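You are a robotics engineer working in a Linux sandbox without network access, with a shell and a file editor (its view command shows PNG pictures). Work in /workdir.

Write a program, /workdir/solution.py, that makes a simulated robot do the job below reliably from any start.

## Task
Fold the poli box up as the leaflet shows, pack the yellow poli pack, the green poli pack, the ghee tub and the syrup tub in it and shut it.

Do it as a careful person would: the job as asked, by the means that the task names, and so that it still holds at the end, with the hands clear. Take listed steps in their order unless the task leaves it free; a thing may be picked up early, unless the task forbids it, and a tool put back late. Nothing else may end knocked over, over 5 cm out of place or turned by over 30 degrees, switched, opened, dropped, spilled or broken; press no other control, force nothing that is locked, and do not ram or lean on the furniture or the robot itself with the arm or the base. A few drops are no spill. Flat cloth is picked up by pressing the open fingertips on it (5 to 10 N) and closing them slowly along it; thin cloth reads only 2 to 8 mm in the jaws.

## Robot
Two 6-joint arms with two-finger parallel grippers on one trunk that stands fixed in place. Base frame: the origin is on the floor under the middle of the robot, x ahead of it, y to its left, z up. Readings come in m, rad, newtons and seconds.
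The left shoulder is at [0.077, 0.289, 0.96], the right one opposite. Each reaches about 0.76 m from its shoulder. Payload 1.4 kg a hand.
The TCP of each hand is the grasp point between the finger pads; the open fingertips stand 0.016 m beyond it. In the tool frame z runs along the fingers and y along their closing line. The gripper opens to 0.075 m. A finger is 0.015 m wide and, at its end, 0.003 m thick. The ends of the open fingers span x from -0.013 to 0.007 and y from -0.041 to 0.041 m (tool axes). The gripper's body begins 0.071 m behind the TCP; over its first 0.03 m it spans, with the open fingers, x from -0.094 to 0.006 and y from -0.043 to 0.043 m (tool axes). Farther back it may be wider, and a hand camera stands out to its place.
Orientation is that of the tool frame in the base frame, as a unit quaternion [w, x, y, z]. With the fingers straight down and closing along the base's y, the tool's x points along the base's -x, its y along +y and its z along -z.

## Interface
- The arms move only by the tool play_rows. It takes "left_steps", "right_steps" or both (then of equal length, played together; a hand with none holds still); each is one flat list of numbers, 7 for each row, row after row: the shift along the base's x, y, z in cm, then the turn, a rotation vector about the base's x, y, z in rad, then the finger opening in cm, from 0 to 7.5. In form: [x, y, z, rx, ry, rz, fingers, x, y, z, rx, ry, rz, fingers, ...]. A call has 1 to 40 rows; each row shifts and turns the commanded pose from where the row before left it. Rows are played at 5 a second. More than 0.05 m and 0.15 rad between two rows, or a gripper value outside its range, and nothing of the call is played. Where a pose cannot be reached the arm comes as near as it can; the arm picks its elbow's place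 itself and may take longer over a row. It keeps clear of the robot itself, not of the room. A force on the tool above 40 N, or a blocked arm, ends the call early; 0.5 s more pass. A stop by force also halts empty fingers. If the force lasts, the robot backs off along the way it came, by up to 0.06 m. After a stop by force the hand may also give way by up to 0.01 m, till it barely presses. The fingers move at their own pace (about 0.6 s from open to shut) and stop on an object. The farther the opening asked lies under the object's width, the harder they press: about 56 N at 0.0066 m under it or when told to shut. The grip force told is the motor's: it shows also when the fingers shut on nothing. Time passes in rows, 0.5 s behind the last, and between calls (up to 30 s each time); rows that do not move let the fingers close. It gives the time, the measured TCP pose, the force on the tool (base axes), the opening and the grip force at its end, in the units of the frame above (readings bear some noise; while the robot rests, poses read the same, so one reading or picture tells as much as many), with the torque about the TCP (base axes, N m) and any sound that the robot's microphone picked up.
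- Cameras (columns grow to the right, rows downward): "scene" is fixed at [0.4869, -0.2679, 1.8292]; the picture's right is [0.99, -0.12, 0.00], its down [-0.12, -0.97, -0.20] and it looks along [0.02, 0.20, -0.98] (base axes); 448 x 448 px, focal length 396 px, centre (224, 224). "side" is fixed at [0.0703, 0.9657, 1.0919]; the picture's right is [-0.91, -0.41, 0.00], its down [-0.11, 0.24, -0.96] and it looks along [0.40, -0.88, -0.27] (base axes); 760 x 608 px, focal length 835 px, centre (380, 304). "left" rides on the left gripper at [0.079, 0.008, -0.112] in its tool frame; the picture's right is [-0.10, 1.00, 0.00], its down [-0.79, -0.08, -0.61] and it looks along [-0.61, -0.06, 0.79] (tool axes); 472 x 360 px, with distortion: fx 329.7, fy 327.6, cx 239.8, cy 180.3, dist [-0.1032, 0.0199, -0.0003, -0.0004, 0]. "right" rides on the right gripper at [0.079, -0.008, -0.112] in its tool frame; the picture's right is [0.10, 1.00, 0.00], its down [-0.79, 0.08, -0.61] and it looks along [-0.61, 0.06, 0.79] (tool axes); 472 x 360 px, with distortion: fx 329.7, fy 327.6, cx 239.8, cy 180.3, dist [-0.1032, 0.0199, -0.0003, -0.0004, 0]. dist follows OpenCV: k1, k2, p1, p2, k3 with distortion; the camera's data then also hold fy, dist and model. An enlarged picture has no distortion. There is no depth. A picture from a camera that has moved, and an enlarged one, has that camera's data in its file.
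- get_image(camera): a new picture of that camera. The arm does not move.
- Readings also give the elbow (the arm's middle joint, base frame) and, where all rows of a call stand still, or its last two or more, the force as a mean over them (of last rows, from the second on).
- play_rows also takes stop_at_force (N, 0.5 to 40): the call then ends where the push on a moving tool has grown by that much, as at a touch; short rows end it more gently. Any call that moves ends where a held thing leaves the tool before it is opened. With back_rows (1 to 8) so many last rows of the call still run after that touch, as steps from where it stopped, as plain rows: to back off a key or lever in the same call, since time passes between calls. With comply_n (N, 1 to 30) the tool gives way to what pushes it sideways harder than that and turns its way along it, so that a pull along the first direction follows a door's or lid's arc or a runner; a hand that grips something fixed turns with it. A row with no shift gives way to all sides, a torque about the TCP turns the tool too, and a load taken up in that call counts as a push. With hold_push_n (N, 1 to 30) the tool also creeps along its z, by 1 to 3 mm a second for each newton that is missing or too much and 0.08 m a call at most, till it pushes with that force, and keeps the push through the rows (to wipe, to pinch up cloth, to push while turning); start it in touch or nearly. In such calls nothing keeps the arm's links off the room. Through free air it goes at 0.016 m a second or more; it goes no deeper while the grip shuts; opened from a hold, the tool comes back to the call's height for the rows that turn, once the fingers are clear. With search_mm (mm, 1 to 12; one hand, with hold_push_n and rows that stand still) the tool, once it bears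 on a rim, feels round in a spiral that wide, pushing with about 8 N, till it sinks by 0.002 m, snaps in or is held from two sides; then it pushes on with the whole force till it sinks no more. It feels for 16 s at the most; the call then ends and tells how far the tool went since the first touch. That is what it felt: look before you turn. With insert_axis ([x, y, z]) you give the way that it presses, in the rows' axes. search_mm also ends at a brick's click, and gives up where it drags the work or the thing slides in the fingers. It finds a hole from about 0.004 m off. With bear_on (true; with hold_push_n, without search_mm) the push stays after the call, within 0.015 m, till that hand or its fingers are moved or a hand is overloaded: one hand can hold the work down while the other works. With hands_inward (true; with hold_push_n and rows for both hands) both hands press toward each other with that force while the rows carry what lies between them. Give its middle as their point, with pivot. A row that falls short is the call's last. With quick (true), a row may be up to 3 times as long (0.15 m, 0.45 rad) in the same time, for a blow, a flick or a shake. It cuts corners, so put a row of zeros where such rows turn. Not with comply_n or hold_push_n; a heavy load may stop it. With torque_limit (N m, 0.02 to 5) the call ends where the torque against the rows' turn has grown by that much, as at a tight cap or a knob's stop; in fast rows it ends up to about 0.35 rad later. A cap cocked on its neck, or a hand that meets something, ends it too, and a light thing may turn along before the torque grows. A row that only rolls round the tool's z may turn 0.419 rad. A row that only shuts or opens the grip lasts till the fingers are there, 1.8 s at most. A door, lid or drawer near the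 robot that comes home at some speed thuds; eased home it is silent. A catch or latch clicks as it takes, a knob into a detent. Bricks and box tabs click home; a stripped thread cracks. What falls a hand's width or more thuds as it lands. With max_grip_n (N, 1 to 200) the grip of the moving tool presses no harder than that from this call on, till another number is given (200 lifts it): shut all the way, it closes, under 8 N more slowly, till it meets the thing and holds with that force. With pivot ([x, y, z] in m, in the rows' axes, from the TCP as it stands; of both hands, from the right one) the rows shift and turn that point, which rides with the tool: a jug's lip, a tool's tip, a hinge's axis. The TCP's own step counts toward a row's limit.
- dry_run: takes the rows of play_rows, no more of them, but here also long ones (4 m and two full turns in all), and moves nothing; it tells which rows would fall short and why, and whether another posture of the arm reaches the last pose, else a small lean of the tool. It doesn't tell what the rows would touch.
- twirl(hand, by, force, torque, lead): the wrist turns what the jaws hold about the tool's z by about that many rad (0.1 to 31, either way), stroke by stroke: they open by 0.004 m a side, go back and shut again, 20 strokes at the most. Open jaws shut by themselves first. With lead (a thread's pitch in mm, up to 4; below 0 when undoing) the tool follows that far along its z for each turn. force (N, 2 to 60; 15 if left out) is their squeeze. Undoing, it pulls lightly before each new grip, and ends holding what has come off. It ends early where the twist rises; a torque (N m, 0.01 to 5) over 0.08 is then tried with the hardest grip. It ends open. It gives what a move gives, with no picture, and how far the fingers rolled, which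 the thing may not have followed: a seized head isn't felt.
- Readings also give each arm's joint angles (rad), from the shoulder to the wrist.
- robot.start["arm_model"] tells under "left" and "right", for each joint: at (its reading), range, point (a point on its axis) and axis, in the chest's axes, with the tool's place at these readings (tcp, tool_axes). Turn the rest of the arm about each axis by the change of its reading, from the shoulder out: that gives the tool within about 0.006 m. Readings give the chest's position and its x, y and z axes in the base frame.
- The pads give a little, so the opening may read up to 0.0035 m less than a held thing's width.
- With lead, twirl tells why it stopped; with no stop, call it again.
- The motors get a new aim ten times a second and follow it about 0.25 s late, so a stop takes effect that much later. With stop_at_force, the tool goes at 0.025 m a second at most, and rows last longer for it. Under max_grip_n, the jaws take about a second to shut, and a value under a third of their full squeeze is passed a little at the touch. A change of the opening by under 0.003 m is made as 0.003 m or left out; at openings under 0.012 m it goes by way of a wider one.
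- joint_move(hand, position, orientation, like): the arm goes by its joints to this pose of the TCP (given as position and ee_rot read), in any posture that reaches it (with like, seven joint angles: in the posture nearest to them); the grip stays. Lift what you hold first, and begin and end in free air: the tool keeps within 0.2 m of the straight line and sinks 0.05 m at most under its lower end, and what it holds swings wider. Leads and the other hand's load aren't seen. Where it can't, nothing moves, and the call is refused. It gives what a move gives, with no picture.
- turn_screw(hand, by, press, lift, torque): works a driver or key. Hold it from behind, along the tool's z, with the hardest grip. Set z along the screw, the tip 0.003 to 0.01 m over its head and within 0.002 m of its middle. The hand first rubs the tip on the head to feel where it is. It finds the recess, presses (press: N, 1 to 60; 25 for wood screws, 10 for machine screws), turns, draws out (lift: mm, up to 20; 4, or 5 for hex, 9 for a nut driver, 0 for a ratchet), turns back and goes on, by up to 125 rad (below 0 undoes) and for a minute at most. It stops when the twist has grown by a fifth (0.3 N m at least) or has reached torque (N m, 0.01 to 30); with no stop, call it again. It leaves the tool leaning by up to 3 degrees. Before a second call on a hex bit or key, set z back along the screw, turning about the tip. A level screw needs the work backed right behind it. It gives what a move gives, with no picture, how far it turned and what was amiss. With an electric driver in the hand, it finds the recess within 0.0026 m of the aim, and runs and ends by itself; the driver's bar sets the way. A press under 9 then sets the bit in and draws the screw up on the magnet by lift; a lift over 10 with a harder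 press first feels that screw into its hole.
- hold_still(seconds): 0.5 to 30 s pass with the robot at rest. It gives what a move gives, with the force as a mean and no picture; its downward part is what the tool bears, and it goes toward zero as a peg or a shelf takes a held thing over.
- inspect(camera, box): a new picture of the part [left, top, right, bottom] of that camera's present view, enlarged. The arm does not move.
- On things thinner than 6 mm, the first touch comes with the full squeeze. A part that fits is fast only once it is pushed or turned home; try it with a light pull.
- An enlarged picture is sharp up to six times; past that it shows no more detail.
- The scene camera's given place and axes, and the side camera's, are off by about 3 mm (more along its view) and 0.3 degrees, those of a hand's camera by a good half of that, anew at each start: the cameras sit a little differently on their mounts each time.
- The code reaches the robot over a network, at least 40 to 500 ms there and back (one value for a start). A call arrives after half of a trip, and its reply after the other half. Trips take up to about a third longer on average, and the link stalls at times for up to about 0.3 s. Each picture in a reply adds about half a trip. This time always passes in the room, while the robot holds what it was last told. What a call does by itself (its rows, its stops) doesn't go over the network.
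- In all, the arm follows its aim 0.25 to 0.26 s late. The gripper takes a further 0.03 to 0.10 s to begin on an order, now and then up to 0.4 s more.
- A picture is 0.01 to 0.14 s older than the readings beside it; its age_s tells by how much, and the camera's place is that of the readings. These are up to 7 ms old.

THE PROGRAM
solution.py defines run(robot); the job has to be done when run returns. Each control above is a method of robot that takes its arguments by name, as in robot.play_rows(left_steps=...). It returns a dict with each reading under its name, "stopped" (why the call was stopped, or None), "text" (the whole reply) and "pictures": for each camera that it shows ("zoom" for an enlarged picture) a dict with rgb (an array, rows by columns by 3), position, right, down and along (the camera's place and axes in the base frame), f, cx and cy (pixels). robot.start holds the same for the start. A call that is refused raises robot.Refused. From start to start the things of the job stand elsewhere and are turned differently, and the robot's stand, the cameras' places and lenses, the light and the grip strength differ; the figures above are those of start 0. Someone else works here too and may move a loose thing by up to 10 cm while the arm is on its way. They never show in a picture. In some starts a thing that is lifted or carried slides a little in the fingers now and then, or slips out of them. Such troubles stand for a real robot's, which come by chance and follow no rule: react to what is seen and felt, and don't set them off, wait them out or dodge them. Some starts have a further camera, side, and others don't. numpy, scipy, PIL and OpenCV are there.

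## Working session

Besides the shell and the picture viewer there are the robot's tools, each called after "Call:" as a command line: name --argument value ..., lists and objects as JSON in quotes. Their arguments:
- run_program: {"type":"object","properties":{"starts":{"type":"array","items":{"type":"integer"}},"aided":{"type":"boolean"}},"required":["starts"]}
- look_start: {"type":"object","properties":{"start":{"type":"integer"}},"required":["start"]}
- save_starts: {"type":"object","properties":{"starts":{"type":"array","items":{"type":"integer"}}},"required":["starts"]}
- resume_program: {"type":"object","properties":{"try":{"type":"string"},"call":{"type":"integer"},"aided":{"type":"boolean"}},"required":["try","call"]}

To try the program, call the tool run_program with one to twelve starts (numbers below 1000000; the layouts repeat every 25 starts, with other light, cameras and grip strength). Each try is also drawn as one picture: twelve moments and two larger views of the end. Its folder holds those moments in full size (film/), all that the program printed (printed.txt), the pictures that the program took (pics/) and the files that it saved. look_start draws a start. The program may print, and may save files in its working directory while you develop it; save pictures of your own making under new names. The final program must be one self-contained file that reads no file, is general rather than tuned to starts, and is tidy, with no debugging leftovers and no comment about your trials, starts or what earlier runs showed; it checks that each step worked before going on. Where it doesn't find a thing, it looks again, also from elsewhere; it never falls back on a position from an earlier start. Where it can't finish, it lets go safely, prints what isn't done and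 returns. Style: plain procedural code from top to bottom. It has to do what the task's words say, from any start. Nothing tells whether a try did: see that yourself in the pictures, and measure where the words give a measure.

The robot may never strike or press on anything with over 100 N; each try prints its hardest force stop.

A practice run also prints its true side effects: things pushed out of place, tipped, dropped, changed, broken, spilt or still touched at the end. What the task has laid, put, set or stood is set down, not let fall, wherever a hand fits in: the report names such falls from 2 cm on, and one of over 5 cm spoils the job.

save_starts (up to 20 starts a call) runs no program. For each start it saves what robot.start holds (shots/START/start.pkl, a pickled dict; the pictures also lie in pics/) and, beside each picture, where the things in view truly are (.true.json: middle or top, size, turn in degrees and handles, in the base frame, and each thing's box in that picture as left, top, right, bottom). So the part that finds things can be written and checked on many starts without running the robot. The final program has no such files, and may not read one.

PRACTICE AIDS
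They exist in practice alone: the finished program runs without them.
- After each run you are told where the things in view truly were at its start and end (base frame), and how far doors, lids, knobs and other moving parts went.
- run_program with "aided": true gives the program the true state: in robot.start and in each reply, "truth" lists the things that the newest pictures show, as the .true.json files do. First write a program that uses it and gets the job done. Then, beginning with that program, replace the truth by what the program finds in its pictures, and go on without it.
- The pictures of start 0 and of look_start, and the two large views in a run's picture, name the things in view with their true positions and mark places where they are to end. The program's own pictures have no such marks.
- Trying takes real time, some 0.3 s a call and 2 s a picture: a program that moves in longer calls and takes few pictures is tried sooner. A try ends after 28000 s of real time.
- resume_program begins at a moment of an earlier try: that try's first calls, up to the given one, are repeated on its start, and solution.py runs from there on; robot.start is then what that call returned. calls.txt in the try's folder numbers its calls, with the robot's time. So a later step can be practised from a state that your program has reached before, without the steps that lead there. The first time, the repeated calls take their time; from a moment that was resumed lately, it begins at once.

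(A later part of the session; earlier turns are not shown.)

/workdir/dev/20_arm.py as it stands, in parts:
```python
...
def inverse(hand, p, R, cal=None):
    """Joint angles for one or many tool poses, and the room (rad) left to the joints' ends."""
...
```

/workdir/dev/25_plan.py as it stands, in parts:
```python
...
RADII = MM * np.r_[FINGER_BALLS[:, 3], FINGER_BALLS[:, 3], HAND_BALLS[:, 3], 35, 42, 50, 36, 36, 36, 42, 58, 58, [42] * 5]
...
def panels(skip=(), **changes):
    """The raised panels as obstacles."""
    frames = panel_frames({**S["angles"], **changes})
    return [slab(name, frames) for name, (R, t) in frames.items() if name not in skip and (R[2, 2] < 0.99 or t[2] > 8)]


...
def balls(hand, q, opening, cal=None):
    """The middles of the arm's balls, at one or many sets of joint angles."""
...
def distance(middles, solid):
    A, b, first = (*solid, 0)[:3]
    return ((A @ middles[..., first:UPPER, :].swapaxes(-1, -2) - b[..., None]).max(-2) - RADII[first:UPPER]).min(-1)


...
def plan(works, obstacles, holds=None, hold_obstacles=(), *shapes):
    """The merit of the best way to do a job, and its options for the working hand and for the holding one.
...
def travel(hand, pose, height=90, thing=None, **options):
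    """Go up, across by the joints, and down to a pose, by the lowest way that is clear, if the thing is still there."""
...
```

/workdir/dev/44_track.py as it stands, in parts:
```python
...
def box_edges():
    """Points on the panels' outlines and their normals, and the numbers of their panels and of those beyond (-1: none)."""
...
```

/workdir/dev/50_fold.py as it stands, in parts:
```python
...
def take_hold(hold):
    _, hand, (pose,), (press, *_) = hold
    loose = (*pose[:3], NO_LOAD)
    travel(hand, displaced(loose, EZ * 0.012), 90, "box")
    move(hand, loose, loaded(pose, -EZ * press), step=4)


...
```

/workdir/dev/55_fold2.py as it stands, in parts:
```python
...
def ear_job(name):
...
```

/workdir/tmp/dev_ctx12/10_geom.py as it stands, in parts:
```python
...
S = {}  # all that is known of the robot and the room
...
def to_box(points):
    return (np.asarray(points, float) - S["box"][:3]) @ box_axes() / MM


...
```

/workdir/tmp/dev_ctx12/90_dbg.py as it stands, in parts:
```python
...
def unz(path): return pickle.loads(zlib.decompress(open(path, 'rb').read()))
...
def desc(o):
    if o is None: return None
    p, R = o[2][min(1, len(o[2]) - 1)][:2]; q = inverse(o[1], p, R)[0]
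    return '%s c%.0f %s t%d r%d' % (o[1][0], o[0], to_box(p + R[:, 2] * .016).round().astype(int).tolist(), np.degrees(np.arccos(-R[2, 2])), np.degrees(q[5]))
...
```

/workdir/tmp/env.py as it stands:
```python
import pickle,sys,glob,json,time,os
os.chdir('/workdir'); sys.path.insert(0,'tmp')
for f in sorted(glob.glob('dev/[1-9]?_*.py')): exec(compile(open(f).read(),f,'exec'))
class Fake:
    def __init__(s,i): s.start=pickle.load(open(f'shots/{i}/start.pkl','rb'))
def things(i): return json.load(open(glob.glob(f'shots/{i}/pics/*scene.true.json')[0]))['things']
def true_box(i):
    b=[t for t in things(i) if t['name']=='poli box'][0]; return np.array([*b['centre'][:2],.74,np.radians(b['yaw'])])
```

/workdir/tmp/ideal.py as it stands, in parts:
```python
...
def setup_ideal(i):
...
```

```bash
cd /workdir; for s in 100 103; do echo "=== $s"; tmp/L runs/090_start$s/log.txt | grep -v 'hardest press' | tail -32 | cut -c1-220; done
```

```text
=== 100
 slide tray [605, -147, 34] -> [705, -287, 94]
 see tray #83 q0.98 d[-12, 19, 1]
 ready [362, 81, 47] merit -inf r c12 [-100, -65, 23] t33 r62 l c5 [15, -20, 7] t35 r33 cpu 13
 >> 89 work/lift_side ['stopped in row 37 (left hand): the force on the tool passed its limit at 40 N
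setback: stopped in row 37 (left hand): the force on the tool passed its limit at 40 N
 see tray #98 q0.98 d[0, 0, 0]
 see box #99 q0.98 d[20, 33, 7] err[-2, 2, 0] LS=70 LFE=1 LBE=2
 see box #100 q0.99 d[0, 0, 0] err[-2, 2, 0] LS=71 LFE=0 LBE=1
lift_side LS=88 LFE=-15 LBE=-15
 slide box [382, 114, 54] -> [382, -6, 134]
 see box #110 q0.90 d[2, -1, 1] err[-2, 2, 0] RS=89
 ready [384, -7, 135] merit 37 r c11 [-61, 30, 36] t30 r-10 l c4 [15, -55, 6] t21 r34 cpu 8
 work lag [-5 5 4] F [ 2 -3 -19]
 work lag [-1 1 -2] F [1 1 1]
 see box #121 q1.00 d[-9, 7, 0] err[-2, 2, 0] LS=85 LFE=-12 LBE=-10
@121 stage fold up the sides t=515 real=410
== fold in the ears
roll_and_hold RFE=86
 ready [375, 1, 134] merit 63 l c0 [115, -118, 30] t2 r102 r c4 [0, 125, 6] t21 r-47
 >> 126 travel/pinch_and_turn/roll_and_hold/attempt ['heard: thud, thud']
setback: the pinch missed
 see tray #135 q0.98 d[0, 0, 0]
 see box #136 q0.07 NO d[0, 0, 0] err[-274, 314, 83] tilt13 RFE=-43
 see box #137 WIDE q0.08 NO d[0, 0, 0] err[-274, 314, 83] tilt13 RFE=-43
 see box #140 left WIDE q0.31 NO d[0, 0, 0] err[-274, 314, 83] tilt13 RFE=-43
 see box #143 left WIDE q0.16 NO d[0, 0, 0] err[-274, 314, 83] tilt13 RFE=-43
 see box #146 right WIDE q0.21 NO d[0, 0, 0] err[-274, 314, 83] tilt13 RFE=-43
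 see box #149 right WIDE q0.34 NO d[0, 0, 0] err[-274, 314, 83] tilt13 RFE=-43
Stopped, as the box is not to be seen - not done: fold in the ears, lock the front wall, fold the lid, pack the goods, shut the box
 slide tray [693, -268, 95] -> [613, -148, 35]
 see tray #159 q0.97 d[-8, 0, 1]
END 159 real 601 LS=85 RS=89 LFE=-12 RFE=-43 LBE=-10 RBE=-46
=== 103
 see box #126 q1.00 d[-2, -1, 0] err[2, 0, 0] 
lift_side LS=88 LFE=-15 LBE=-15
 slide box [389, 167, 31] -> [389, 127, 191]
 see box #136 q0.94 d[-1, -3, -1] err[2, 0, 0] tilt1 
 see box #146 q0.98 d[1, -2, -1] err[2, 0, -1] 
 ready [390, 126, 190] merit 24 l c12 [-100, -65, 23] t33 r95 r c6 [15, -20, 7] t35 r79 cpu 8
 work lag [ 0 -1 6] F [ -3 2 -22]
 work lag [ 2 -2 -2] F [-5 1 0]
 see box #158 q1.00 d[-14, -19, 2] err[2, 0, 0] LS=86 LFE=-8 LBE=-13
 see box #159 q1.00 d[0, 0, 0] err[2, 0, 0] LS=86 LFE=-8 LBE=-14
@159 stage fold up the sides t=556 real=443
== fold in the ears
roll_and_hold LFE=86
 ready [376, 107, 193] merit 68 l c0 [-98, -135, 31] t2 r-72 r c2 [-60, 190, 5] t0 r41
 see box #174 q1.00 d[-3, -2, 0] err[2, -1, 0] LFE=90
roll_and_hold RFE=86
 slide box [373, 105, 193] -> [393, 145, 163]
 see box #184 q0.98 d[-4, 1, 0] err[1, 0, 0] 
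 ready [389, 147, 164] merit 67 l c0 [115, -117, 30] t1 r108 r c3 [-60, 190, 6] t21 r0
setback: the pinch missed
 >> 197 travel/park/let_go/recover ['heard: thud']
 see tray #198 q0.83 d[0, 0, 0]
 see box #199 q0.08 NO d[0, 0, 0] err[159, 140, -61] tilt151 RFE=-43
 see box #200 WIDE q0.08 NO d[0, 0, 0] err[159, 140, -61] tilt151 RFE=-43
 see box #203 left WIDE q0.11 NO d[0, 0, 0] err[158, 140, -61] tilt151 RFE=-43
 see box #206 left WIDE q0.09 NO d[0, 0, 0] err[158, 140, -62] tilt151 RFE=-43
 see box #209 right WIDE q0.09 NO d[0, 0, 0] err[158, 141, -62] tilt151 RFE=-43
 see box #212 right WIDE q0.12 NO d[0, 0, 0] err[158, 141, -62] tilt151 RFE=-43
Stopped, as the box is not to be seen - not done: fold in the ears, lock the front wall, fold the lid, pack the goods, shut the box
 slide tray [729, -232, -57] -> [629, -32, 33]
 see tray #222 q0.94 d[-13, 6, -2]
END 222 real 750 LS=87 RS=89 LFE=90 RFE=-43 LBE=-14 RBE=-45
```

```bash
cd /workdir; for s in 105 109; do echo "=== $s"; tmp/L runs/090_start$s/log.txt | grep -v 'hardest press' | tail -26 | cut -c1-220; done
```

```text
=== 105
 ready [368, 150, 40] merit 68 r c0 [-103, -125, 31] t1 r104 l c2 [60, 190, 5] t0 r-79
 see box #177 q0.91 d[1, 0, 0] err[-6, 0, 0] LFE=88
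roll_and_hold RFE=86
 slide box [369, 151, 41] -> [469, 51, 131]
 see box #187 q0.96 d[0, -3, 0] err[-7, -2, 0] LFE=92
 ready [469, 47, 131] merit 67 l c0 [112, -120, 30] t1 r82 r c3 [-60, 190, 6] t21 r0
setback: the pinch missed
 see tray #202 q0.91 d[0, 0, 0]
 see box #203 q0.04 NO d[0, 0, 0] err[272, -227, 22] tilt69 RFE=-36(-11) BW=0(-28)
 see box #204 WIDE q0.07 NO d[0, 0, 0] err[272, -228, 22] tilt69 RFE=-36(-11) BW=0(-28)
 see box #207 left WIDE q0.25 NO d[0, 0, 0] err[237, -149, -59] tilt64 RFE=-36(-29) FW=0(9) WT=0(4) L=0(-39)
 see box #210 left WIDE q0.10 NO d[0, 0, 0] err[226, -241, 62] tilt26 RFE=-36(-29) L=0(-24) LLW=0(-40)
 see box #213 right WIDE q0.15 NO d[0, 0, 0] err[227, -244, 62] tilt29 RFE=-36(-29) L=0(-23) LLW=0(-40)
 see box #216 right WIDE q0.32 NO d[0, 0, 0] err[227, -243, 62] tilt29 RFE=-36(-29) L=0(-23) LLW=0(-40)
Stopped, as the box is not to be seen - not done: fold in the ears, lock the front wall, fold the lid, pack the goods, shut the box
 slide box [469, 47, 131] -> [369, 107, 151]
setback: the box has been moved
 see tray #223 q0.90 d[0, 0, 0]
 see box #224 q0.04 NO d[0, 0, 0] err[238, -253, 61] tilt20 LS=87(76) RFE=-36(-29) BW=0(-118)
 see box #225 WIDE q0.11 NO d[0, 0, 0] err[239, -253, 61] tilt20 LS=87(76) RFE=-36(-29) BW=0(-118)
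 see box #228 left WIDE q0.05 NO d[0, 0, 0] err[221, -221, 70] tilt16 LS=87(77) RFE=-36(-29) L=0(-26) LLW=0(-40)
 see box #231 left WIDE q0.01 NO d[0, 0, 0] err[207, -254, 54] tilt24 LS=87(77) RFE=-36(-29) L=0(-25) LLW=0(-40)
 see box #234 right WIDE q0.11 NO d[0, 0, 0] err[207, -254, 54] tilt25 LS=87(78) BW=0(-120) L=0(-25) LLW=0(-40)
 see box #237 right WIDE q0.18 NO d[0, 0, 0] err[207, -254, 54] tilt25 LS=87(78) L=0(-25) LLW=0(-40)
Not tidied up: the box is not to be seen
END 237 real 925 LS=87 RS=89 LFE=92 RFE=-36 LBE=-25 RBE=91
=== 109
roll_and_hold LFE=86
 slide box [443, 21, 18] -> [443, 21, 38]
 see box #158 q0.94 d[1, 1, 0] err[-4, 1, 0] 
 ready [445, 22, 37] merit 69 r c0 [-114, -118, 30] t1 r111 l c1 [0, 190, 5] t0 r0
 see box #173 q0.95 d[0, 0, 0] err[-4, 1, 0] LS=85 LFE=87
roll_and_hold RFE=86
 slide box [445, 22, 37] -> [365, 62, 7]
 see box #183 q0.96 d[1, 2, 0] err[-4, 0, 1] LS=89
 ready [366, 63, 8] merit 63 r c0 [120, -125, 30] t1 r-103 l c1 [0, 190, 5] t0 r0
 see box #198 q0.95 d[-2, 0, -1] err[-4, 0, 0] RS=85 RFE=87
roll_and_hold RBE=86
 ready [364, 63, 7] merit 69 l c0 [119, 126, 30] t1 r-102 r c1 [0, -180, 5] t0 r0
setback: the pinch missed
 see tray #212 q0.96 d[0, 0, 0]
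 see box #213 q0.04 NO d[0, 0, 0] err[-7, -341, 39] tilt39 RS=85(66) RBE=-39(-18)
 see box #214 WIDE q0.12 NO d[0, 0, 0] err[-7, -341, 39] tilt39 RS=85(66) RBE=-39(-18)
 >> 215 travel/views/look_at/attempt ['heard: thud']
 see box #217 left WIDE q0.33 NO d[0, 0, 0] err[25, -349, 29] tilt166 RBE=-39(-34)
 see box #220 left WIDE q0.21 NO d[0, 0, 0] err[24, -350, 28] tilt166 RBE=-39(-34)
 see box #223 right WIDE q0.19 NO d[0, 0, 0] err[23, -351, 28] tilt166 RBE=-39(-34)
 see box #226 right WIDE q0.23 NO d[0, 0, 0] err[22, -351, 28] tilt166 RBE=-39(-34)
Stopped, as the box is not to be seen - not done: fold in the ears, lock the front wall, fold the lid, pack the goods, shut the box
 slide tray [708, -234, 131] -> [668, -74, 51]
 see tray #236 q0.96 d[-9, -14, -1]
 see tray #246 q0.95 d[-5, -2, 1]
END 246 real 828 LS=90 RS=85 LFE=89 RFE=87 LBE=92 RBE=-39
```

```bash
cd /workdir; cat dev/50_fold.py dev/55_fold2.py; sed -n 120,128p runs/090_start100/calls.txt | cut -c1-200
```

```text
# ---------------------------------------------------------------- folding

TORQUE = 1.6  # what a crease needs to go on folding, N mm for each mm of its length
OVERFOLD = 152.0  # folded this far, a crease comes back to about a right angle


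def springs_back_to(angle):
    return max(0.0, 0.62 * (angle - 13))


def on_panel(name, point, angle=None):
    """Where a point of the flat blank is now, or would be with its panel at this angle."""
    point = np.asarray(point, float)
    while name != "base":
        parent, hinge, axis, _ = PANELS[name]
        hinge = np.array([*hinge, CARD / 2])
        point = turn(axis, S["angles"][name] if angle is None else angle) @ (point - hinge) + hinge
        name, angle = parent, None
    return point


def facing(out, flip):
    """Tool axes with the fingers straight down, closing along a direction."""
    return np.array([cross(flip * out, -EZ), flip * out, -EZ]).T


def pad_corner(axes, side, opening):
    """The lowest corner of a finger's pad, in the tool frame."""
    return np.array([np.clip(-60 * axes[2, 0], -6.3, 6.3), side * opening / 2, TIP])


def holds_at(places, press, push=(0, 0, 0)):
    """A function that gives the options for pressing the blank on the table with shut fingers, at places (cost, x, y)."""
    tilts = ((0, 0), (15, -15), (15, 15), (22, 0), (32, -15), (32, 15), (35, 0), (46, 0))
    costs, heights, leans = (np.array(column) for column in zip(*(
        (tilt / 12 + abs(sway) / 15 + abs(roll) / 60, CARD + 2 + tilt / 15, turn(EY, -tilt) @ turn(EX, sway) @ turn(EZ, roll) @ DOWN)
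        for tilt, sway in tilts for roll in (-90, -45, 0, 45, 90))))

    def options():
        found, force = [], box_axes() @ push - EZ * press
        for hand in HANDS:
            for cost, x, y in places:
                axes = turn(EZ, heading(hand, to_world([x, y, 0]))) @ leans
                arms = axes[:, :, 2] * TIP * MM
                poses = zip(to_world([x, y, 0]) + np.outer(heights * MM, EZ) - arms, axes, 0 * costs, np.c_[force + 0 * arms, cross(arms, force)])
                found += [(cost + more, hand, [pose], (press, 0.65, 0)) for more, pose in zip(costs, poses)]
        return found

    return options


def take_hold(hold):
    _, hand, (pose,), (press, *_) = hold
    loose = (*pose[:3], NO_LOAD)
    travel(hand, displaced(loose, EZ * 0.012), 90, "box")
    move(hand, loose, loaded(pose, -EZ * press), step=4)


def loaded(pose, force):
    """The pose with a force (base frame) at the fingertips."""
    return (*pose[:3], np.r_[force, np.cross(pose[1][:, 2] * TIP * MM, force)])


def work(hand, poses, hold, step=5.0):
    """Move one hand while the other holds the blank down and against its push."""
    path, last = [], S["aim"][hand]
    for pose in poses:
        path += line(last, pose, step)
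        last = pose
    held = [loaded(hold[2][0], -hold[3][1] * pose[3][:3] * [1, 1, 0] - EZ * hold[3][0]) for pose in path]
    play({hand: path, hold[1]: held})


def pinch_and_turn(hand, strokes, hold, dwell=0.0):
    come, fold, back, go = strokes
    if hold:
        take_hold(hold)
    travel(hand, come[0], 80, None if hold else "box")
    move(hand, come[1], step=8)
    play({hand: [come[2]] * 4})
    if not 0.8 < gap(hand) < 7:
        raise Setback("the pinch missed")
    move(hand, *fold, step=10)
    if dwell:
        S["reply"] = S["robot"].hold_still(seconds=dwell)
    move(hand, *back, step=10)
    play({hand: [go[0]] * 3})
    move(hand, go[1], step=12)


def roll_and_hold(hand, strokes, hold):
    """A crease that is held folded for a while springs back less."""
    pinch_and_turn(hand, strokes, hold, 5.0)


def attempt(job, action, expected, good=50):
    """Do a job once, get the hands clear, and see how near the panels have come to the angles that are expected."""
    try:
        (_, hand, _, strokes), hold = ready(job, good)
        action(hand, strokes, hold)
        park(hand)
        park(other(hand))
    except Setback as reason:
        recover(reason)
    look_at("box", expected)


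def handiest(names, least, job):
    """One after the other, the panel that is easiest to work on of those that do not yet rest at the least angle."""
    failures = dict.fromkeys(names, 0)
    for tries in range(4 * len(names) + 4):
        left = [name for name in names if S["angles"][name] < least - min(6, 2 * (tries // len(names)))]
        if not left:
            return
        name = max(left, key=lambda name: (-failures[name], plan(*job(name))[0])) if left[1:] else left[0]
        before = S["angles"][name]
        yield name
        failures[name] += S["angles"][name] < before + 15
    raise Trouble("the " + left[0] + " will not stay folded")


def pinching(name, tip, way, flip, opening=0.0, back=0.0, **angles):
    """The pose that has a panel between the fingers; they point `way` degrees from the flat blank's X."""
    R, t = panel_frames({**S["angles"], **angles})[name]
    z = turn(EZ, way) @ EX
    axes = np.array([cross(flip * EZ, z), flip * EZ, z]).T
    return tool(R @ ([*tip, CARD / 2] - back * z) + t, R @ axes, opening)


def ear_stroke(name, flip, lean, end):
    """The fingers take the ear from above and turn it about its crease, while the side leans out a little."""
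    sx, sy = np.sign(PANELS[name][3][0])
    side, rest = PANELS[name][0], S["angles"][name]
    tip = sx * 121, sy * (93.3 + (42 if flip * sx * sy < 0 else 33))

    def pose(angle, opening=0.0, back=0.0):
        return pinching(name, tip, 90 + sx * 90 + lean, flip, opening, back, **{name: angle, side: 88})

    last = springs_back_to(end)
    return ([pose(rest, 40, 35), pose(rest, 40), pose(rest)], [pose(a) for a in np.linspace(rest, end, 13)[1:]],
            [pose(a) for a in np.linspace(end, last, 7)[1:]], [pose(last, 30), pose(last, 30, 35)])


def flat_places():
    """Where the blank may be held against a level push."""
    places = [(0, x, y) for x in (-50, 0, 50) for y in (-55, 0, 55)]
    return places + [(1, x, y) for x in (-60, 0, 60) for y in (-180, -125, 125, 190, 260)]


def ear_job(name):
    works = []
    for end in (158, 100):
        if springs_back_to(end) > S["angles"][name] + 35 or end > 150:
            for flip in (-1, 1):
                for lean in (-15, 0, 15):
                    come, fold, _, go = strokes = ear_stroke(name, flip, lean, end)
                    keys = come[:2] + fold[1::2] + go[1:]
                    works += [(abs(lean) / 3 + (end < 150) * 12, hand, keys, strokes) for hand in HANDS]
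    solids = panels() + panels(**{name: 60}) + panels(**{name: 120})
    return works, panels((name, PANELS[name][0])), holds_at(flat_places(), 8), solids


def fold_ears():
    for name in handiest(EARS, 80, ear_job):
        attempt(lambda: ear_job(name), roll_and_hold, {name: 86.0})


def exerting(pose, point, force, moment=(0, 0, 0)):
    """The pose with a force at a point and a moment, given in the box frame."""
    B = box_axes()
    return (*pose[:3], np.r_[B @ force, cross(to_world(point) - pose[0], B @ force) + B @ moment])


def tilt_stroke(name, y, lean, flip, end):
    """The fingers take a side and tip the box on its back or its front, so that the table folds the wall there."""
    sx, sy = np.sign(PANELS[name][1][0]), np.sign(end)

    def pose(tilt, opening=0.0, back=0.0, share=0.0):
        held = pinching(name, (sx * 113, sy * y), 90 + sx * (90 - sy * lean), flip, opening, back, base=tilt)
        return exerting(held, (0, sy * 96.5, 0), -EZ * (3.5 - sy) * share, -EX * 0.3 * sy * share)

    return ([pose(0, 30, 50), pose(0, 30), pose(0)], [pose(a, share=1) for a in np.linspace(0, end, 11)[1:]],
            [pose(a, share=max(0.0, a / end * 2 - 1)) for a in np.linspace(end, 0, 11)[1:]], [pose(0, 30), pose(0, 30, 50)])


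def tilt_job(wall, end):
    works = []
    for name in SIDES:
        for y in (-10, 25, 45, 65):
            for flip in (-1, 1):
                for lean in (0, 12, 24, 35, 46, 58):
                    come, fold, back, go = strokes = tilt_stroke(name, y, lean, flip, end)
                    keys = come[:2] + fold[1::2] + back[4:5] + go
                    works += [(abs(lean - abs(end) / 2) / 8, hand, keys, strokes) for hand in HANDS]
    rest = {wall: springs_back_to(abs(end) - 5)}
    states = [{}, {}] + [{"base": a, wall: abs(a)} for a in np.r_[np.linspace(0, end, 6)[1:], end / 2]] + [rest, rest]
    return works, sweeping(states, SIDES), None, [], *states[2::2]


def wall_end(x, front, top, inner):
    """A point on the free edge of the inner wall, the wall's normal and the way out along it."""
    R, t = panel_frames({**S["angles"], "front wall": front, "wall top": top, "inner wall": inner})["inner wall"]
    return R @ [x, -198, 0] + t, R[:, 2], -R[:, 1]


def wall_roll_stroke(x, upright):
    """The inner finger takes the wall up and rolls it over, while the outer one comes down behind it and backs it up."""
    need = TORQUE * 180
    front, top, inner = (S["angles"][name] for name in ("front wall", "wall top", "inner wall"))

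    def pose(front, top, inner, lever=np.inf, push=0.0, off=0.0):
        total = front + top + inner
        axes = turn(EX, np.interp(total, (190, 255), (15, 0))) @ upright
        end, normal, out = wall_end(x, front, top, inner)
        margin = min(np.interp(total, (150, 190), (19, 11)), end[2] - 3)
        tip = end - margin * (out if total > 90 else EZ) - 1.5 * (normal if total > 90 else EY) - EY * off
        opening = max(0.0, (tip[1] + 96.5 + np.interp(total, (190, 230), (5, 0))) / abs(axes[1, 1]))
        force = normal * need / (lever - margin * (total > 90)) - out * push - EZ * np.interp(total, (205, 240), (0, 9))
        at = pad_corner(axes, np.sign(upright[1, 1]), opening + 3) - EZ * 1.5
        backing = max(0.0, (1.25 * need + np.cross(tip - [x, -96.5, 1.5], force)[0]) / 45) * (total > 190)
        pose = tool(tip, axes, opening, at, force)
        return (*pose[:3], pose[3] + tool(tip, axes, opening, at + axes.T @ ([x, -98, 46] - tip), EY * backing)[3])

    stroke = [pose(front, top, inner, off=14), pose(front, top, inner, push=2.5)]
    stroke += [pose(a, top + 7, inner + 6, 100, np.interp(a, (20, 60), (3, 1))) for a in np.linspace(front + 13, 90, 6)]
    stroke += [pose(90, a, inner + 11, 59, 2) for a in np.linspace(top + 15, 90, 6)]
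    return stroke + [pose(90, 90, a, 46.5) for a in np.linspace(inner + 24, 76, 6)]


def wall_job():
    works = []
    for x in (-20, 0, 20):
        for flip in (-1, 1):
            for lean in (-35, -22, -10, 0, 10, 22, 35):
                poses = wall_roll_stroke(x, turn(EY, lean) @ facing(EY, flip))
                works += [(abs(lean) / 3 + abs(x) / 20, hand, [poses[0], *poses[4::3]], poses) for hand in HANDS]
    places = [(abs(x) / 30 + max(0, y - 30) / 8, x, y) for x in (-50, -25, 0, 25, 50) for y in (10, 35, 55, 70)]
    return works, panels((*FRONT, "left front ear", "right front ear")), holds_at(places, 14), panels()


def seat_job():
    works = []
    for flip in (-1, 1):
        for lean in (-30, -15, 0, 15, 30):
            axes = turn(EX, lean) @ facing(EX, flip)
            poses = [tool((0, -92, z + abs(lean) / 12), axes, 70, force=-EZ * force) for z, force in ((72, 0), (52, 0), (51, 24))]
            works += [(abs(lean) / 2, hand, poses, poses) for hand in HANDS]
    return works, panels(FRONT)


def roll_wall(hand, stroke, hold):
    take_hold(hold)
    travel(hand, stroke[0], 70)
    work(hand, stroke[1:], hold)
    p, R, _, load = stroke[-1]
    for force in (40, 200, 200):
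        if gap(hand) > 11:
            play({hand: [(p, R, 0.0, load)] * 7}, max_grip_n=force)
    if not 6 < gap(hand) < 12:
        raise Setback("the front wall has not closed")
    move(hand, (p, R, 30.0, NO_LOAD), rows=4, max_grip_n=200)


def press_down(hand, poses, hold):
    travel(hand, poses[0], 80, "box")
    move(hand, *poses[1:], *poses[1::-1], step=5)


def fold_front():
    for _ in range(7):
        if sum(S["angles"][name] for name in FRONT) < 12:
            attempt(lambda: tilt_job("front wall", -55), pinch_and_turn, {"front wall": 20.0})
        elif not wall_closed(S["angles"]):
            attempt(wall_job, roll_wall, dict.fromkeys(FRONT, 90.0))
        else:
            attempt(seat_job, press_down, dict.fromkeys(FRONT, 90.0))
            if S["clicks"] >= 2:
                return
    raise Trouble("the front wall's tabs are not home")
120 515.3 s play_rows
121 515.7 s inspect
122 527.0 s play_rows
123 527.4 s inspect
124 529.1 s play_rows
125 532.1 s play_rows
126 539.6 s play_rows
127 541.5 s play_rows
128 543.6 s play_rows
```

```bash
cd /workdir; cat dev/20_arm.py
```

```text
# ---------------------------------------------------------------- the arms
# A pose is (place of the TCP, tool axes, opening in mm, force and moment that the tool exerts), all as they truly are.

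JOINTS = [0, 1, 3, 4, 5, 6]
TIP = 16.0  # mm from the TCP to the fingertips
UPPER_ARM, FOREARM, WRIST_LENGTH, ELBOW_OFFSET = 0.264, 0.2523, 0.074, 0.24
WRIST = np.array([-0.044, 0.0, -0.1663])  # where the last two axes meet, in the tool frame
LINK_WEIGHTS = np.array([0.0, 13.7, 9.8, 4.4, 3.9, 6.9])
STIFFNESS = np.array([80.0, 80.0, 80.0, 10.0, 10.0, 10.0])
FRICTION = np.radians(0.22)  # how far a joint trails its command
LOAD_FLEX = np.radians([0, 0.01, 0.1, 0.6, 0.6, 0])  # how far a link gives beyond its motor, per N m
MOST_GIVE = 0.1  # with its command much farther off than this, an arm counts as blocked
NO_LOAD = np.zeros(6)
# An arm's errors: joint offsets, joint flex per N m, shift and turn of the camera on the hand, tilt and shift of the foot.
AS_READ = np.zeros(23)
ARM_GUESS = np.r_[np.radians([0, -0.15, 0.2, 0, 0, 0, 0, 0.05, 0.03, 0.62, 0.9, 0]), 0, 0, 0.001, 0, 0, 0, 0, -0.012, 0, 0, 0.001]
ARM_DOUBT = np.r_[np.radians([0.45, 0.25, 0.35, 2, 1.5, 2, 1e-3, 0.02, 0.08, 0.12, 0.2, 1e-3]),
                  0.001, 0.0013, 0.0025, 0.002, 0.002, 0.002, 0.004, 0.004, 0.007, 0.003, 0.002]


def mount(hand, cal):
    """The place and axes of an arm's foot, and the sense in which its upright joints turn."""
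    cal = S["cal"][hand] if cal is None else cal
    return S["feet"][hand][0] + cal[20:], rot([cal[18], cal[19], 0]), S["feet"][hand][1]


def forward(hand, q, cal=None):
    """The tool's place and axes, and the joints' points and axes, at one or many sets of joint angles."""
    foot, M, side = mount(hand, cal)
    ahead, left, up = M.T
    yaw, lean, bend, pitch, sway, roll = np.moveaxis(q, -1, 0)[..., None]
    h, a = np.cos(yaw) * ahead + np.sin(side * yaw) * left, np.cos(yaw) * left - np.sin(side * yaw) * ahead
    pitch = lean + bend + pitch
    upper, fore, d = (np.sin(t) * h + np.cos(t) * up for t in (lean, lean + bend - ELBOW_OFFSET, pitch))
    n = np.sin(pitch) * up - np.cos(pitch) * h
    z = np.sin(sway) * d + side * np.cos(sway) * a
    y = np.sin(sway) * a - side * np.cos(sway) * d
    c, s = np.cos(roll), np.sin(side * roll)
    R = np.stack([s * y - c * n, c * y + s * n, z], -1)
    points = foot + np.cumsum(np.stack([0 * h, 0.02 * h, UPPER_ARM * upper, FOREARM * fore, WRIST_LENGTH * d, 0 * h], -2), -2)
    return points[..., 5, :] - R @ WRIST, R, points, np.stack([side * up + 0 * h, a, a, a, -side * n, side * z], -2)


def inverse(hand, p, R, cal=None):
    """Joint angles for one or many tool poses, and the room (rad) left to the joints' ends."""
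    foot, M, side = mount(hand, cal)
    wrist, R = (p + R @ WRIST - foot) @ M, M.T @ R
    z, h = R[..., 2], wrist * [1, 1, 0]
    h /= np.linalg.norm(h, axis=-1, keepdims=True)
    a = cross(EZ, h)
    pitch = np.arctan2((z * h).sum(-1), z[..., 2]) % (2 * np.pi)
    d = np.sin(pitch)[..., None] * h + np.cos(pitch)[..., None] * EZ
    v = wrist - WRIST_LENGTH * d - 0.02 * h
    span = np.linalg.norm(v, axis=-1)
    lean = np.arctan2((v * h).sum(-1), v[..., 2]) - np.arccos(
        np.clip((span ** 2 + UPPER_ARM ** 2 - FOREARM ** 2) / (2 * span * UPPER_ARM), -1, 1))
    bend = np.arccos(np.clip((span ** 2 - UPPER_ARM ** 2 - FOREARM ** 2) / (2 * UPPER_ARM * FOREARM), -1, 1))
    n = cross(d, a)
    roll = np.arctan2((R[..., 1] * n).sum(-1), -(R[..., 0] * n).sum(-1))
    q = np.stack([side * np.arctan2(h[..., 1], h[..., 0]), lean, bend + ELBOW_OFFSET, pitch - lean - bend - ELBOW_OFFSET,
                  np.pi / 2 - side * np.arcsin(np.clip((z * a).sum(-1), -1, 1)), side * roll], -1)
    return q, np.minimum(joint_room(hand, q - (S["cal"][hand] if cal is None else cal)[:6]), (UPPER_ARM + FOREARM - span) * 8)


def joint_room(hand, q):
    return np.minimum(q - S["ranges"][hand][:, 0], S["ranges"][hand][:, 1] - q).min(-1)


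def jacobian(hand, q):
    p, _, points, axes = forward(hand, q)
    return np.concatenate([cross(axes, p[..., None, :] - points), axes], -1)


def joint_errors(hand, q, load=NO_LOAD, cal=None):
    """By how much the joints truly stand beyond their readings."""
    cal = S["cal"][hand] if cal is None else cal
    p, R, points, axes = forward(hand, q, cal)
    centres = np.vstack([(points[:4] + points[1:5]) / 2, points[5] + np.outer([0.035, 0.065], R[:, 2])])
    moments = np.cumsum((centres * LINK_WEIGHTS[:, None])[::-1], 0)[::-1]
    weights = np.cumsum(LINK_WEIGHTS[::-1])[::-1]
    torques = (np.cross(moments - points * weights[:, None], -EZ) * axes).sum(1)
    return cal[:6] + cal[6:12] * torques - LOAD_FLEX * (np.c_[np.cross(axes, p - points), axes] @ load)


def joints(hand):
    return np.array(S["reply"][hand + "_joint angles"])[JOINTS]


def read_pose(hand):
    return np.array(S["reply"][hand + "_position"]), from_quat(S["reply"][hand + "_ee_rot"])


def gap(hand):
    return S["reply"][hand + "_finger_gap"] / MM


def felt(hand):
    """The force and moment that the tool exerts, from how far the joints stay behind their commands."""
    q = joints(hand)
    J = jacobian(hand, q)
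    torques = STIFFNESS * (inverse(hand, *S["sent"][hand], AS_READ)[0] - q - S["lead"][hand])
    scale = np.diag([1, 1, 1, 0.05, 0.05, 0.05]) * 20
    A = J @ scale / (STIFFNESS * FRICTION)[:, None]
    return scale @ np.linalg.solve(A.T @ A + np.eye(6), A.T @ (torques / (STIFFNESS * FRICTION)))


def true_pose(hand):
    q = joints(hand)
    return forward(hand, q + joint_errors(hand, q, felt(hand)))[:2]


def rebase(hand):
    """Take up the robot's own view that the hand is commanded to where it stands."""
    S["sent"][hand], S["lead"][hand] = read_pose(hand), np.zeros(6)
    S["aim"][hand] = (*true_pose(hand), S["aim"].get(hand, (0, 0, 75.0))[2], NO_LOAD)
    S["unsure"].add(hand)


def begin(robot):
    start = robot.start
    S.update(robot=robot, reply=start, feet={}, ranges={}, cal={"scene": np.zeros(6)}, aim={}, sent={}, lead={}, unsure=set(),
             clicks=0, alarms=0, room={}, paper={}, sights=[], angles=dict.fromkeys(PANELS, 0.0), goods={}, packed=[], quarters=(0, 1, 3))
    for hand in HANDS:
        model = start["arm_model"][hand]
        S["feet"][hand] = np.add(start["chest position"], [*model["point"][0][:2], 0]), model["axis"][0][2]
        S["ranges"][hand] = np.array(model["range"])[JOINTS]
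        S["cal"][hand] = ARM_GUESS.copy()
        rebase(hand)


def between(a, b, s):
    """The pose at the fraction s of the way from a to b."""
    return a[0] + (b[0] - a[0]) * s, rot(rotvec(b[1] @ a[1].T) * s) @ a[1], a[2] + (b[2] - a[2]) * s, a[3] + (b[3] - a[3]) * s


def line(a, b, step=35.0, rows=1):
    """Rows from pose a to pose b, at most step mm apart."""
    angle = np.linalg.norm(rotvec(b[1] @ a[1].T))
    n = int(np.ceil(max(rows, np.linalg.norm(b[0] - a[0]) / (step * MM), angle / min(0.12, step * 0.012),
                        np.linalg.norm(b[3][:3] - a[3][:3]) / 1.5)))
    return [between(a, b, (k + 1) / n) for k in range(n)]


def rows_for(hand, poses):
    """The rows that take a hand through poses, allowing for its errors, its softness and its friction."""
    (p0, R0), rows = S["sent"][hand], []
    q = inverse(hand, *S["aim"][hand][:2])[0]
    for p, R, opening, load in poses:
        before, q = q, inverse(hand, p, R)[0]
        S["lead"][hand] = np.clip(S["lead"][hand] + 2 * (q - before), -FRICTION, FRICTION)
        give = jacobian(hand, q) @ load / STIFFNESS
        share = min(1.0, MOST_GIVE / (np.linalg.norm(forward(hand, q + give)[0] - p) + 1e-9))
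        command = q - joint_errors(hand, q, load * share) + give * share + S["lead"][hand]
        p, R = forward(hand, np.clip(command, S["ranges"][hand][:, 0] + [0, 0, 0.3, 0, 0, 0], S["ranges"][hand][:, 1]), AS_READ)[:2]
        shift, spin = p - p0, rotvec(R @ R0.T)
        shift *= min(1.0, 0.049 / (np.linalg.norm(shift) + 1e-9))
        spin *= min(1.0, 0.148 / (np.linalg.norm(spin) + 1e-9))
        rows += [*(shift * 100), *spin, np.clip(opening / 10, 0, 7.5)]
        p0, R0 = p0 + shift, rot(spin) @ R0
    S["sent"][hand], S["aim"][hand] = (p0, R0), poses[-1]
    return [float(v) for v in rows]


def play(paths, carrying=False, **options):
    """Move the hands through poses, one a row. A move that is cut short is a setback."""
    count, first = max(len(path) for path in paths.values()), 0
    while first < count:
        rows = range(first, min(first + 40, count))
        steps = {hand + "_steps": rows_for(hand, [path[min(k, len(path) - 1)] for k in rows]) for hand, path in paths.items()}
        reply = S["reply"] = S["robot"].play_rows(**steps, **options)
        S["clicks"] += sum(line.count("click") for line in reply["text"].splitlines() if line.startswith("heard"))
        first += len(rows)
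        if reply["stopped"] or "hand out of reach" in reply["text"]:
            for hand in paths:
                rebase(hand)
            row = re.search(r"stopped in row (\d+).*left the tool", reply["text"])
            short = np.array(re.findall(r"short by ([\d.]+) m and ([\d.]+) rad", reply["text"]), float)
            if row and not carrying:
                first = rows[0] + int(row[1])
            elif reply["stopped"] or not len(short) or (short > [0.005, 0.07]).any():
                raise Setback(reply["stopped"] or "a pose was out of reach")


def move(hand, *poses, step=35.0, rows=1, **options):
    path, last = [], S["aim"][hand]
    for pose in poses:
        path += line(last, pose, step, rows)
        last = pose
    play({hand: path}, **options)


def tool(point, axes, opening, at=(0, 0, TIP), force=(0, 0, 0), moment=(0, 0, 0)):
    """The pose that has the tool's point `at` (mm) at `point` and exerts a force there; all else in the box frame."""
    B, arm = box_axes(), axes @ np.asarray(at, float)
    load = np.r_[B @ force, B @ (cross(arm * MM, np.asarray(force)) + moment)]
    return to_world(np.asarray(point, float) - arm), B @ axes, float(opening), load


def heading(hand, p):
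    v = p - S["feet"][hand][0]
    return np.degrees(np.arctan2(v[1], v[0]))


def pose_at(hand, q, opening):
    return (*forward(hand, q)[:2], opening, NO_LOAD)


def swing(hand, q0, q1, opening):
    """Rows that turn the joints evenly from q0 to q1."""
    way = np.linalg.norm(forward(hand, q0)[0] - forward(hand, q1)[0])
    n = int(np.ceil(max(way / 0.03, np.abs(q1 - q0).sum() / 0.16, np.abs(q1 - q0).max() / 0.1, 1)))
    return [pose_at(hand, q0 + (q1 - q0) * (k + 1) / n, opening) for k in range(n)]


def displaced(pose, by):
    return (pose[0] + by, *pose[1:])


def shut(pose):
    return (*pose[:2], 0.0, NO_LOAD)


def raised(pose, height):
    return pose[0] + EZ * max(0.0, TABLE + height * MM - pose[0][2]), pose[1], pose[2], NO_LOAD
```

```bash
cd /workdir; cat > tmp/t45.py <<'E'
exec(open('/workdir/tmp/ideal.py').read().split("if __name__")[0])
for run,n,name,tr in (('090_start100',121,'right front ear',0),('090_start109',198,'right back ear',9)):
    setup_ideal(tr); d,_=unz(f'runs/{run}/state_{n}.pkz'); S.update(d); S['edges']=box_edges()
    m,w,h=plan(*ear_job(name)); print(m,desc(w),desc(h))
    hand=w[1]; come=w[3][0]
    rec=[]
    _p=play
    def play(paths,**o): rec.append(paths); _p(paths,**o)
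    take_hold(h); rec.clear(); travel(hand,come[0],80); play=_p
    for r in rec:
        for p in r[hand]:
            q=inverse(hand,*p[:2])[0]; b=balls(hand,q,p[2])
            print(to_box(p[0]+p[1][:,2]*.016).round(), np.degrees(q).round(), 'low %.0f'%((b[:,2]-RADII).min()*1000-740), 'd %.0f'%(min(distance(b,s) for s in panels())*1000))
    print([to_box(p[0]+p[1][:,2]*.016).round() for p in come])
E
OMP_NUM_THREADS=1 python3 tmp/t45.py | awk 'NR%1==0' | cut -c1-150 | tail -75
```

```text
62.98745894432068 l c0 [115, -118, 30] t2 r102 r c4 [0, 125, 6] t21 r-47
[ 389. -161.  486.] [-29. -32.  73.  83.  90.  -0.] low 144 d 351
[ 378. -170.  478.] [-27. -30.  75.  82.  90.   3.] low 144 d 356
[ 367. -178.  470.] [-26. -28.  76.  81.  90.   7.] low 143 d 361
[ 356. -186.  461.] [-24. -27.  77.  80.  90.  10.] low 143 d 365
[ 344. -193.  452.] [-23. -25.  78.  79.  90.  14.] low 142 d 369
[ 332. -199.  442.] [-21. -23.  80.  78.  90.  17.] low 142 d 373
[ 320. -205.  432.] [-20. -22.  81.  77.  90.  20.] low 141 d 362
[ 308. -209.  422.] [-18. -20.  82.  75.  90.  24.] low 141 d 354
[ 295. -213.  411.] [-17. -18.  83.  74.  90.  27.] low 140 d 353
[ 283. -216.  400.] [-15. -17.  85.  73.  90.  31.] low 140 d 347
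[ 271. -218.  389.] [-14. -15.  86.  72.  90.  34.] low 140 d 335
[ 258. -219.  377.] [-13. -13.  87.  71.  90.  38.] low 140 d 322
[ 246. -220.  365.] [-11. -12.  88.  70.  90.  41.] low 139 d 310
[ 234. -220.  352.] [-10. -10.  90.  69.  90.  44.] low 139 d 297
[ 223. -219.  340.] [-8. -9. 91. 68. 89. 48.] low 139 d 284
[ 212. -217.  327.] [-7. -7. 92. 67. 89. 51.] low 139 d 271
[ 201. -214.  313.] [-5. -5. 93. 66. 89. 55.] low 139 d 258
[ 190. -211.  300.] [-4. -4. 95. 65. 89. 58.] low 138 d 244
[ 180. -207.  286.] [-2. -2. 96. 63. 89. 61.] low 138 d 231
[ 171. -203.  272.] [-1. -0. 97. 62. 89. 65.] low 138 d 217
[ 162. -197.  258.] [ 1.  1. 98. 61. 89. 68.] low 138 d 203
[ 154. -191.  244.] [  2.   3. 100.  60.  89.  72.] low 138 d 189
[ 147. -185.  230.] [  4.   5. 101.  59.  89.  75.] low 138 d 175
[ 140. -178.  215.] [  5.   6. 102.  58.  89.  78.] low 139 d 161
[ 134. -170.  201.] [  7.   8. 103.  57.  89.  82.] low 139 d 147
[ 129. -162.  186.] [  8.   9. 105.  56.  89.  85.] low 139 d 133
[ 124. -154.  172.] [  9.  11. 106.  55.  89.  89.] low 139 d 119
[ 121. -145.  157.] [ 11.  13. 107.  54.  89.  92.] low 139 d 106
[ 118. -136.  142.] [ 12.  14. 108.  53.  89.  96.] low 139 d 92
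[ 117. -127.  128.] [ 14.  16. 110.  51.  89.  99.] low 127 d 78
[ 116. -118.  114.] [ 15.  18. 111.  50.  89. 102.] low 113 d 64
[ 116. -118.   89.] [ 15.  20. 114.  45.  89. 102.] low 89 d 40
[ 116. -118.   65.] [ 15.  23. 116.  40.  89. 102.] low 65 d 18
[array([ 116., -118.,   65.]), array([ 115., -118.,   30.]), array([ 115., -118.,   30.])]
69.0 l c0 [119, 126, 30] t1 r-102 r c1 [0, -180, 5] t0 r0
[-92. 340. 484.] [-29. -32.  73.  83.  90.   0.] low 144 d 345
[-79. 342. 477.] [-27. -29.  74.  82.  90.  -4.] low 143 d 351
[-65. 343. 470.] [-25. -27.  74.  82.  90.  -7.] low 142 d 357
[-51. 343. 462.] [-24. -25.  75.  81.  90. -11.] low 141 d 362
[-37. 342. 453.] [-22. -22.  75.  80.  90. -15.] low 141 d 367
[-24. 341. 444.] [-20. -20.  76.  79.  90. -18.] low 140 d 372
[-10. 339. 434.] [-18. -18.  76.  79.  90. -22.] low 140 d 369
[  3. 335. 424.] [-17. -15.  77.  78.  90. -26.] low 139 d 359
[ 16. 331. 414.] [-15. -13.  77.  77.  90. -29.] low 139 d 349
[ 28. 326. 403.] [-13. -11.  78.  76.  90. -33.] low 138 d 338
[ 41. 321. 391.] [-12.  -8.  78.  76.  90. -37.] low 138 d 327
[ 52. 314. 379.] [-10.  -6.  79.  75.  90. -40.] low 138 d 316
[ 64. 307. 366.] [ -8.  -4.  79.  74.  90. -44.] low 138 d 304
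[ 74. 299. 353.] [ -6.  -1.  80.  73.  90. -48.] low 138 d 292
[ 84. 290. 340.] [ -5.   1.  80.  73.  90. -51.] low 138 d 279
[ 93. 280. 326.] [ -3.   3.  81.  72.  89. -55.] low 138 d 266
[101. 270. 312.] [ -1.   6.  81.  71.  89. -59.] low 138 d 253
[109. 260. 297.] [  1.   8.  82.  70.  89. -63.] low 138 d 239
[115. 248. 282.] [  2.  10.  82.  69.  89. -66.] low 138 d 224
[121. 237. 266.] [  4.  12.  83.  69.  89. -70.] low 139 d 209
[125. 225. 250.] [  6.  15.  83.  68.  89. -74.] low 139 d 194
[129. 213. 234.] [  7.  17.  84.  67.  89. -77.] low 139 d 180
[131. 200. 217.] [  9.  19.  84.  66.  89. -81.] low 140 d 164
[132. 188. 200.] [ 11.  22.  85.  66.  89. -85.] low 140 d 148
[132. 175. 183.] [ 13.  24.  85.  65.  89. -88.] low 141 d 132
[131. 162. 166.] [ 14.  26.  86.  64.  89. -92.] low 142 d 116
[129. 150. 148.] [ 16.  29.  86.  63.  89. -96.] low 142 d 99
[125. 138. 131.] [ 18.  31.  87.  63.  89. -99.] low 132 d 82
[120. 126. 113.] [  19.   33.   87.   62.   89. -103.] low 113 d 64
[120. 126.  89.] [  19.   35.   90.   57.   89. -103.] low 89 d 41
[120. 126.  65.] [  19.   37.   92.   53.   89. -103.] low 66 d 19
[array([120., 126.,  65.]), array([119., 126.,  30.]), array([119., 126.,  30.])]
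```

```bash
cd /workdir; ls runs/090_start100/film runs/090_start100/pics | tr '\n' ' ' | cut -c1-1500; echo; grep -n -A12 'fold in the ears' runs/090_start100/log.txt | cut -c1-250; grep -n -B1 -A8 'RBE=86' runs/090_start109/log.txt | cut -c1-250 | tail -12; sed -n 198,213p runs/090_start109/calls.txt | tr '\n' ';'
```

```text
runs/090_start100/film: 00_0s.png 01_23s.png 02_53s.png 03_89s.png 04_120s.png 05_161s.png 06_213s.png 07_301s.png 08_378s.png 09_471s.png 10_589s.png 11_723s.png  runs/090_start100/pics: 000_left.json 000_left.png 000_right.json 000_right.png 000_scene.json 000_scene.png 000_side.json 000_side.png 005_scene.json 005_scene.png 006_zoom.json 006_zoom.png 010_left.json 010_left.png 013_left.json 013_left.png 016_left.json 016_left.png 019_left.json 019_left.png 022_left.json 022_left.png 025_left.json 025_left.png 027_left.json 027_left.png 032_right.json 032_right.png 035_right.json 035_right.png 038_right.json 038_right.png 041_right.json 041_right.png 044_right.json 044_right.png 046_right.json 046_right.png 049_right.json 049_right.png 052_zoom.json 052_zoom.png 055_right.json 055_right.png 057_right.json 057_right.png 060_right.json 060_right.png 062_zoom.json 062_zoom.png 064_zoom.json 064_zoom.png 067_zoom.json 067_zoom.png 075_zoom.json 075_zoom.png 078_zoom.json 078_zoom.png 091_zoom.json 091_zoom.png 093_zoom.json 093_zoom.png 101_zoom.json 101_zoom.png 103_zoom.json 103_zoom.png 113_zoom.json 113_zoom.png 115_zoom.json 115_zoom.png 131_zoom.json 131_zoom.png 132_zoom.json 132_zoom.png 133_zoom.json 133_zoom.png 135_zoom.json 135_zoom.png 145_zoom.json 145_zoom.png 147_zoom.json 147_zoom.png 158_zoom.json 158_zoom.png 161_zoom.json 161_zoom.png 174_zoom.json 174_zoom.png 175_zoom.json 175_zoom.png 176_zoom.json 176_zoom.png 179_left.json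 179_left.png 182_left.json 182

44:== fold in the ears
45-roll_and_hold RFE=86
46-  ready [375, 1, 134] merit 63 l c0 [115, -118, 30] t2 r102 r c4 [0, 125, 6] t21 r-47 cpu 0
47-   >> 126 travel/pinch_and_turn/roll_and_hold/attempt ['heard: thud, thud']
48-setback: the pinch missed
49-    see tray #135 q0.98  d[0, 0, 0]
50-    see box #136 q0.07 NO d[0, 0, 0] err[-274, 314, 83] tilt13 RFE=-43
51-    see box #137 WIDE q0.08 NO d[0, 0, 0] err[-274, 314, 83] tilt13 RFE=-43
52-    see box #140 left WIDE q0.31 NO d[0, 0, 0] err[-274, 314, 83] tilt13 RFE=-43
53-    see box #143 left WIDE q0.16 NO d[0, 0, 0] err[-274, 314, 83] tilt13 RFE=-43
54-    see box #146 right WIDE q0.21 NO d[0, 0, 0] err[-274, 314, 83] tilt13 RFE=-43
55-    see box #149 right WIDE q0.34 NO d[0, 0, 0] err[-274, 314, 83] tilt13 RFE=-43
56:Stopped, as the box is not to be seen - not done: fold in the ears, lock the front wall, fold the lid, pack the goods, shut the box
57-  slide tray [693, -268, 95] -> [613, -148, 35]
58-    see tray #159 q0.97  d[-8, 0, 1]
59-END 159 real 601 LS=85 RS=89 LFE=-12 RFE=-43 LBE=-10 RBE=-46
46-    see box #148 q0.96  d[0, -1, 0] err[-5, 1, 0] LS=86 LBE=93
--
59-@198 done t=746 real=548
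60:roll_and_hold RBE=86
61-  ready [364, 63, 7] merit 69 l c0 [119, 126, 30] t1 r-102 r c1 [0, -180, 5] t0 r0 cpu 0
62-setback: the pinch missed
63-    see tray #212 q0.96  d[0, 0, 0]
64-    see box #213 q0.04 NO d[0, 0, 0] err[-7, -341, 39] tilt39 RS=85(66) RBE=-39(-18)
65-    see box #214 WIDE q0.12 NO d[0, 0, 0] err[-7, -341, 39] tilt39 RS=85(66) RBE=-39(-18)
66-   >> 215 travel/views/look_at/attempt ['heard: thud']
67-    see box #217 left WIDE q0.33 NO d[0, 0, 0] err[25, -349, 29] tilt166 RBE=-39(-34)
68-    see box #220 left WIDE q0.21 NO d[0, 0, 0] err[24, -350, 28] tilt166 RBE=-39(-34)
198 746.8 s inspect;199 754.2 s play_rows;200 754.5 s inspect;201 756.0 s play_rows;202 758.9 s play_rows;203 766.0 s play_rows;204 767.8 s play_rows;205 769.6 s play_rows;206 770.6 s play_rows;207 772.2 s play_rows;208 779.3 s play_rows;209 781.3 s play_rows;210 783.2 s play_rows;211 788.4 s play_rows;212 788.7 s inspect;213 789.2 s inspect;
```

```bash
cd /workdir; grep -n 'inspect\|get_image' runs/090_start100/calls.txt | awk '{print $1}' | cut -d: -f2 | tr '\n' ' '; echo; ls runs/090_start100/pics/*.png | xargs -n1 basename | tr '\n' ' '; cat runs/090_start100/pics/135_zoom.json | head -c 600; cat tmp/mont.py
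```

```text
4 5 7 9 11 13 15 17 19 22 24 26 28 30 32 34 36 38 40 42 44 45 47 53 55 65 67 73 75 83 85 98 99 100 102 110 112 121 123 135 136 137 139 142 145 148 151 159 
000_left.png 000_right.png 000_scene.png 000_side.png 005_scene.png 006_zoom.png 010_left.png 013_left.png 016_left.png 019_left.png 022_left.png 025_left.png 027_left.png 032_right.png 035_right.png 038_right.png 041_right.png 044_right.png 046_right.png 049_right.png 052_zoom.png 055_right.png 057_right.png 060_right.png 062_zoom.png 064_zoom.png 067_zoom.png 075_zoom.png 078_zoom.png 091_zoom.png 093_zoom.png 101_zoom.png 103_zoom.png 113_zoom.png 115_zoom.png 131_zoom.png 132_zoom.png 133_zoom.png 135_zoom.png 145_zoom.png 147_zoom.png 158_zoom.png 161_zoom.png 174_zoom.png 175_zoom.png 176_zoom.png 179_left.png 182_left.png 186_right.png 190_right.png 193_zoom.png 202_zoom.png {"position": [0.4331, -0.2806, 1.8287], "right": [0.9754, -0.2205, 0.0], "down": [-0.216, -0.9555, -0.2008], "along": [0.0443, 0.1959, -0.9796], "f": 785.4, "cx": 368.4, "cy": 348.0, "age_s": 0.094}import sys,cv2,numpy as np
def mont(fs,cols,out='/workdir/tmp/a.png',w=None):
    ims=[cv2.imread(f) if isinstance(f,str) else f for f in fs]
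    w=w or min(760,1500//cols)
    ims=[cv2.resize(i,(w,int(i.shape[0]*w/i.shape[1])),interpolation=cv2.INTER_AREA) for i in ims]
    h=max(i.shape[0] for i in ims)
    ims=[np.pad(i,((0,h-i.shape[0]),(0,0),(0,0))) for i in ims]
    for i,f in zip(ims,fs):
        if isinstance(f,str): cv2.putText(i,f.split('/')[-1][:-4],(3,14),0,.5,(0,255,255))
    while len(ims)%cols: ims.append(ims[0]*0)
    im=np.vstack([np.hstack(ims[a:a+cols]) for a in range(0,len(ims),cols)])
    im=(255*(im/255.)**0.65).astype(np.uint8)
    cv2.imwrite(out,im)
if __name__=='__main__': mont(sys.argv[2:],int(sys.argv[1]))
```

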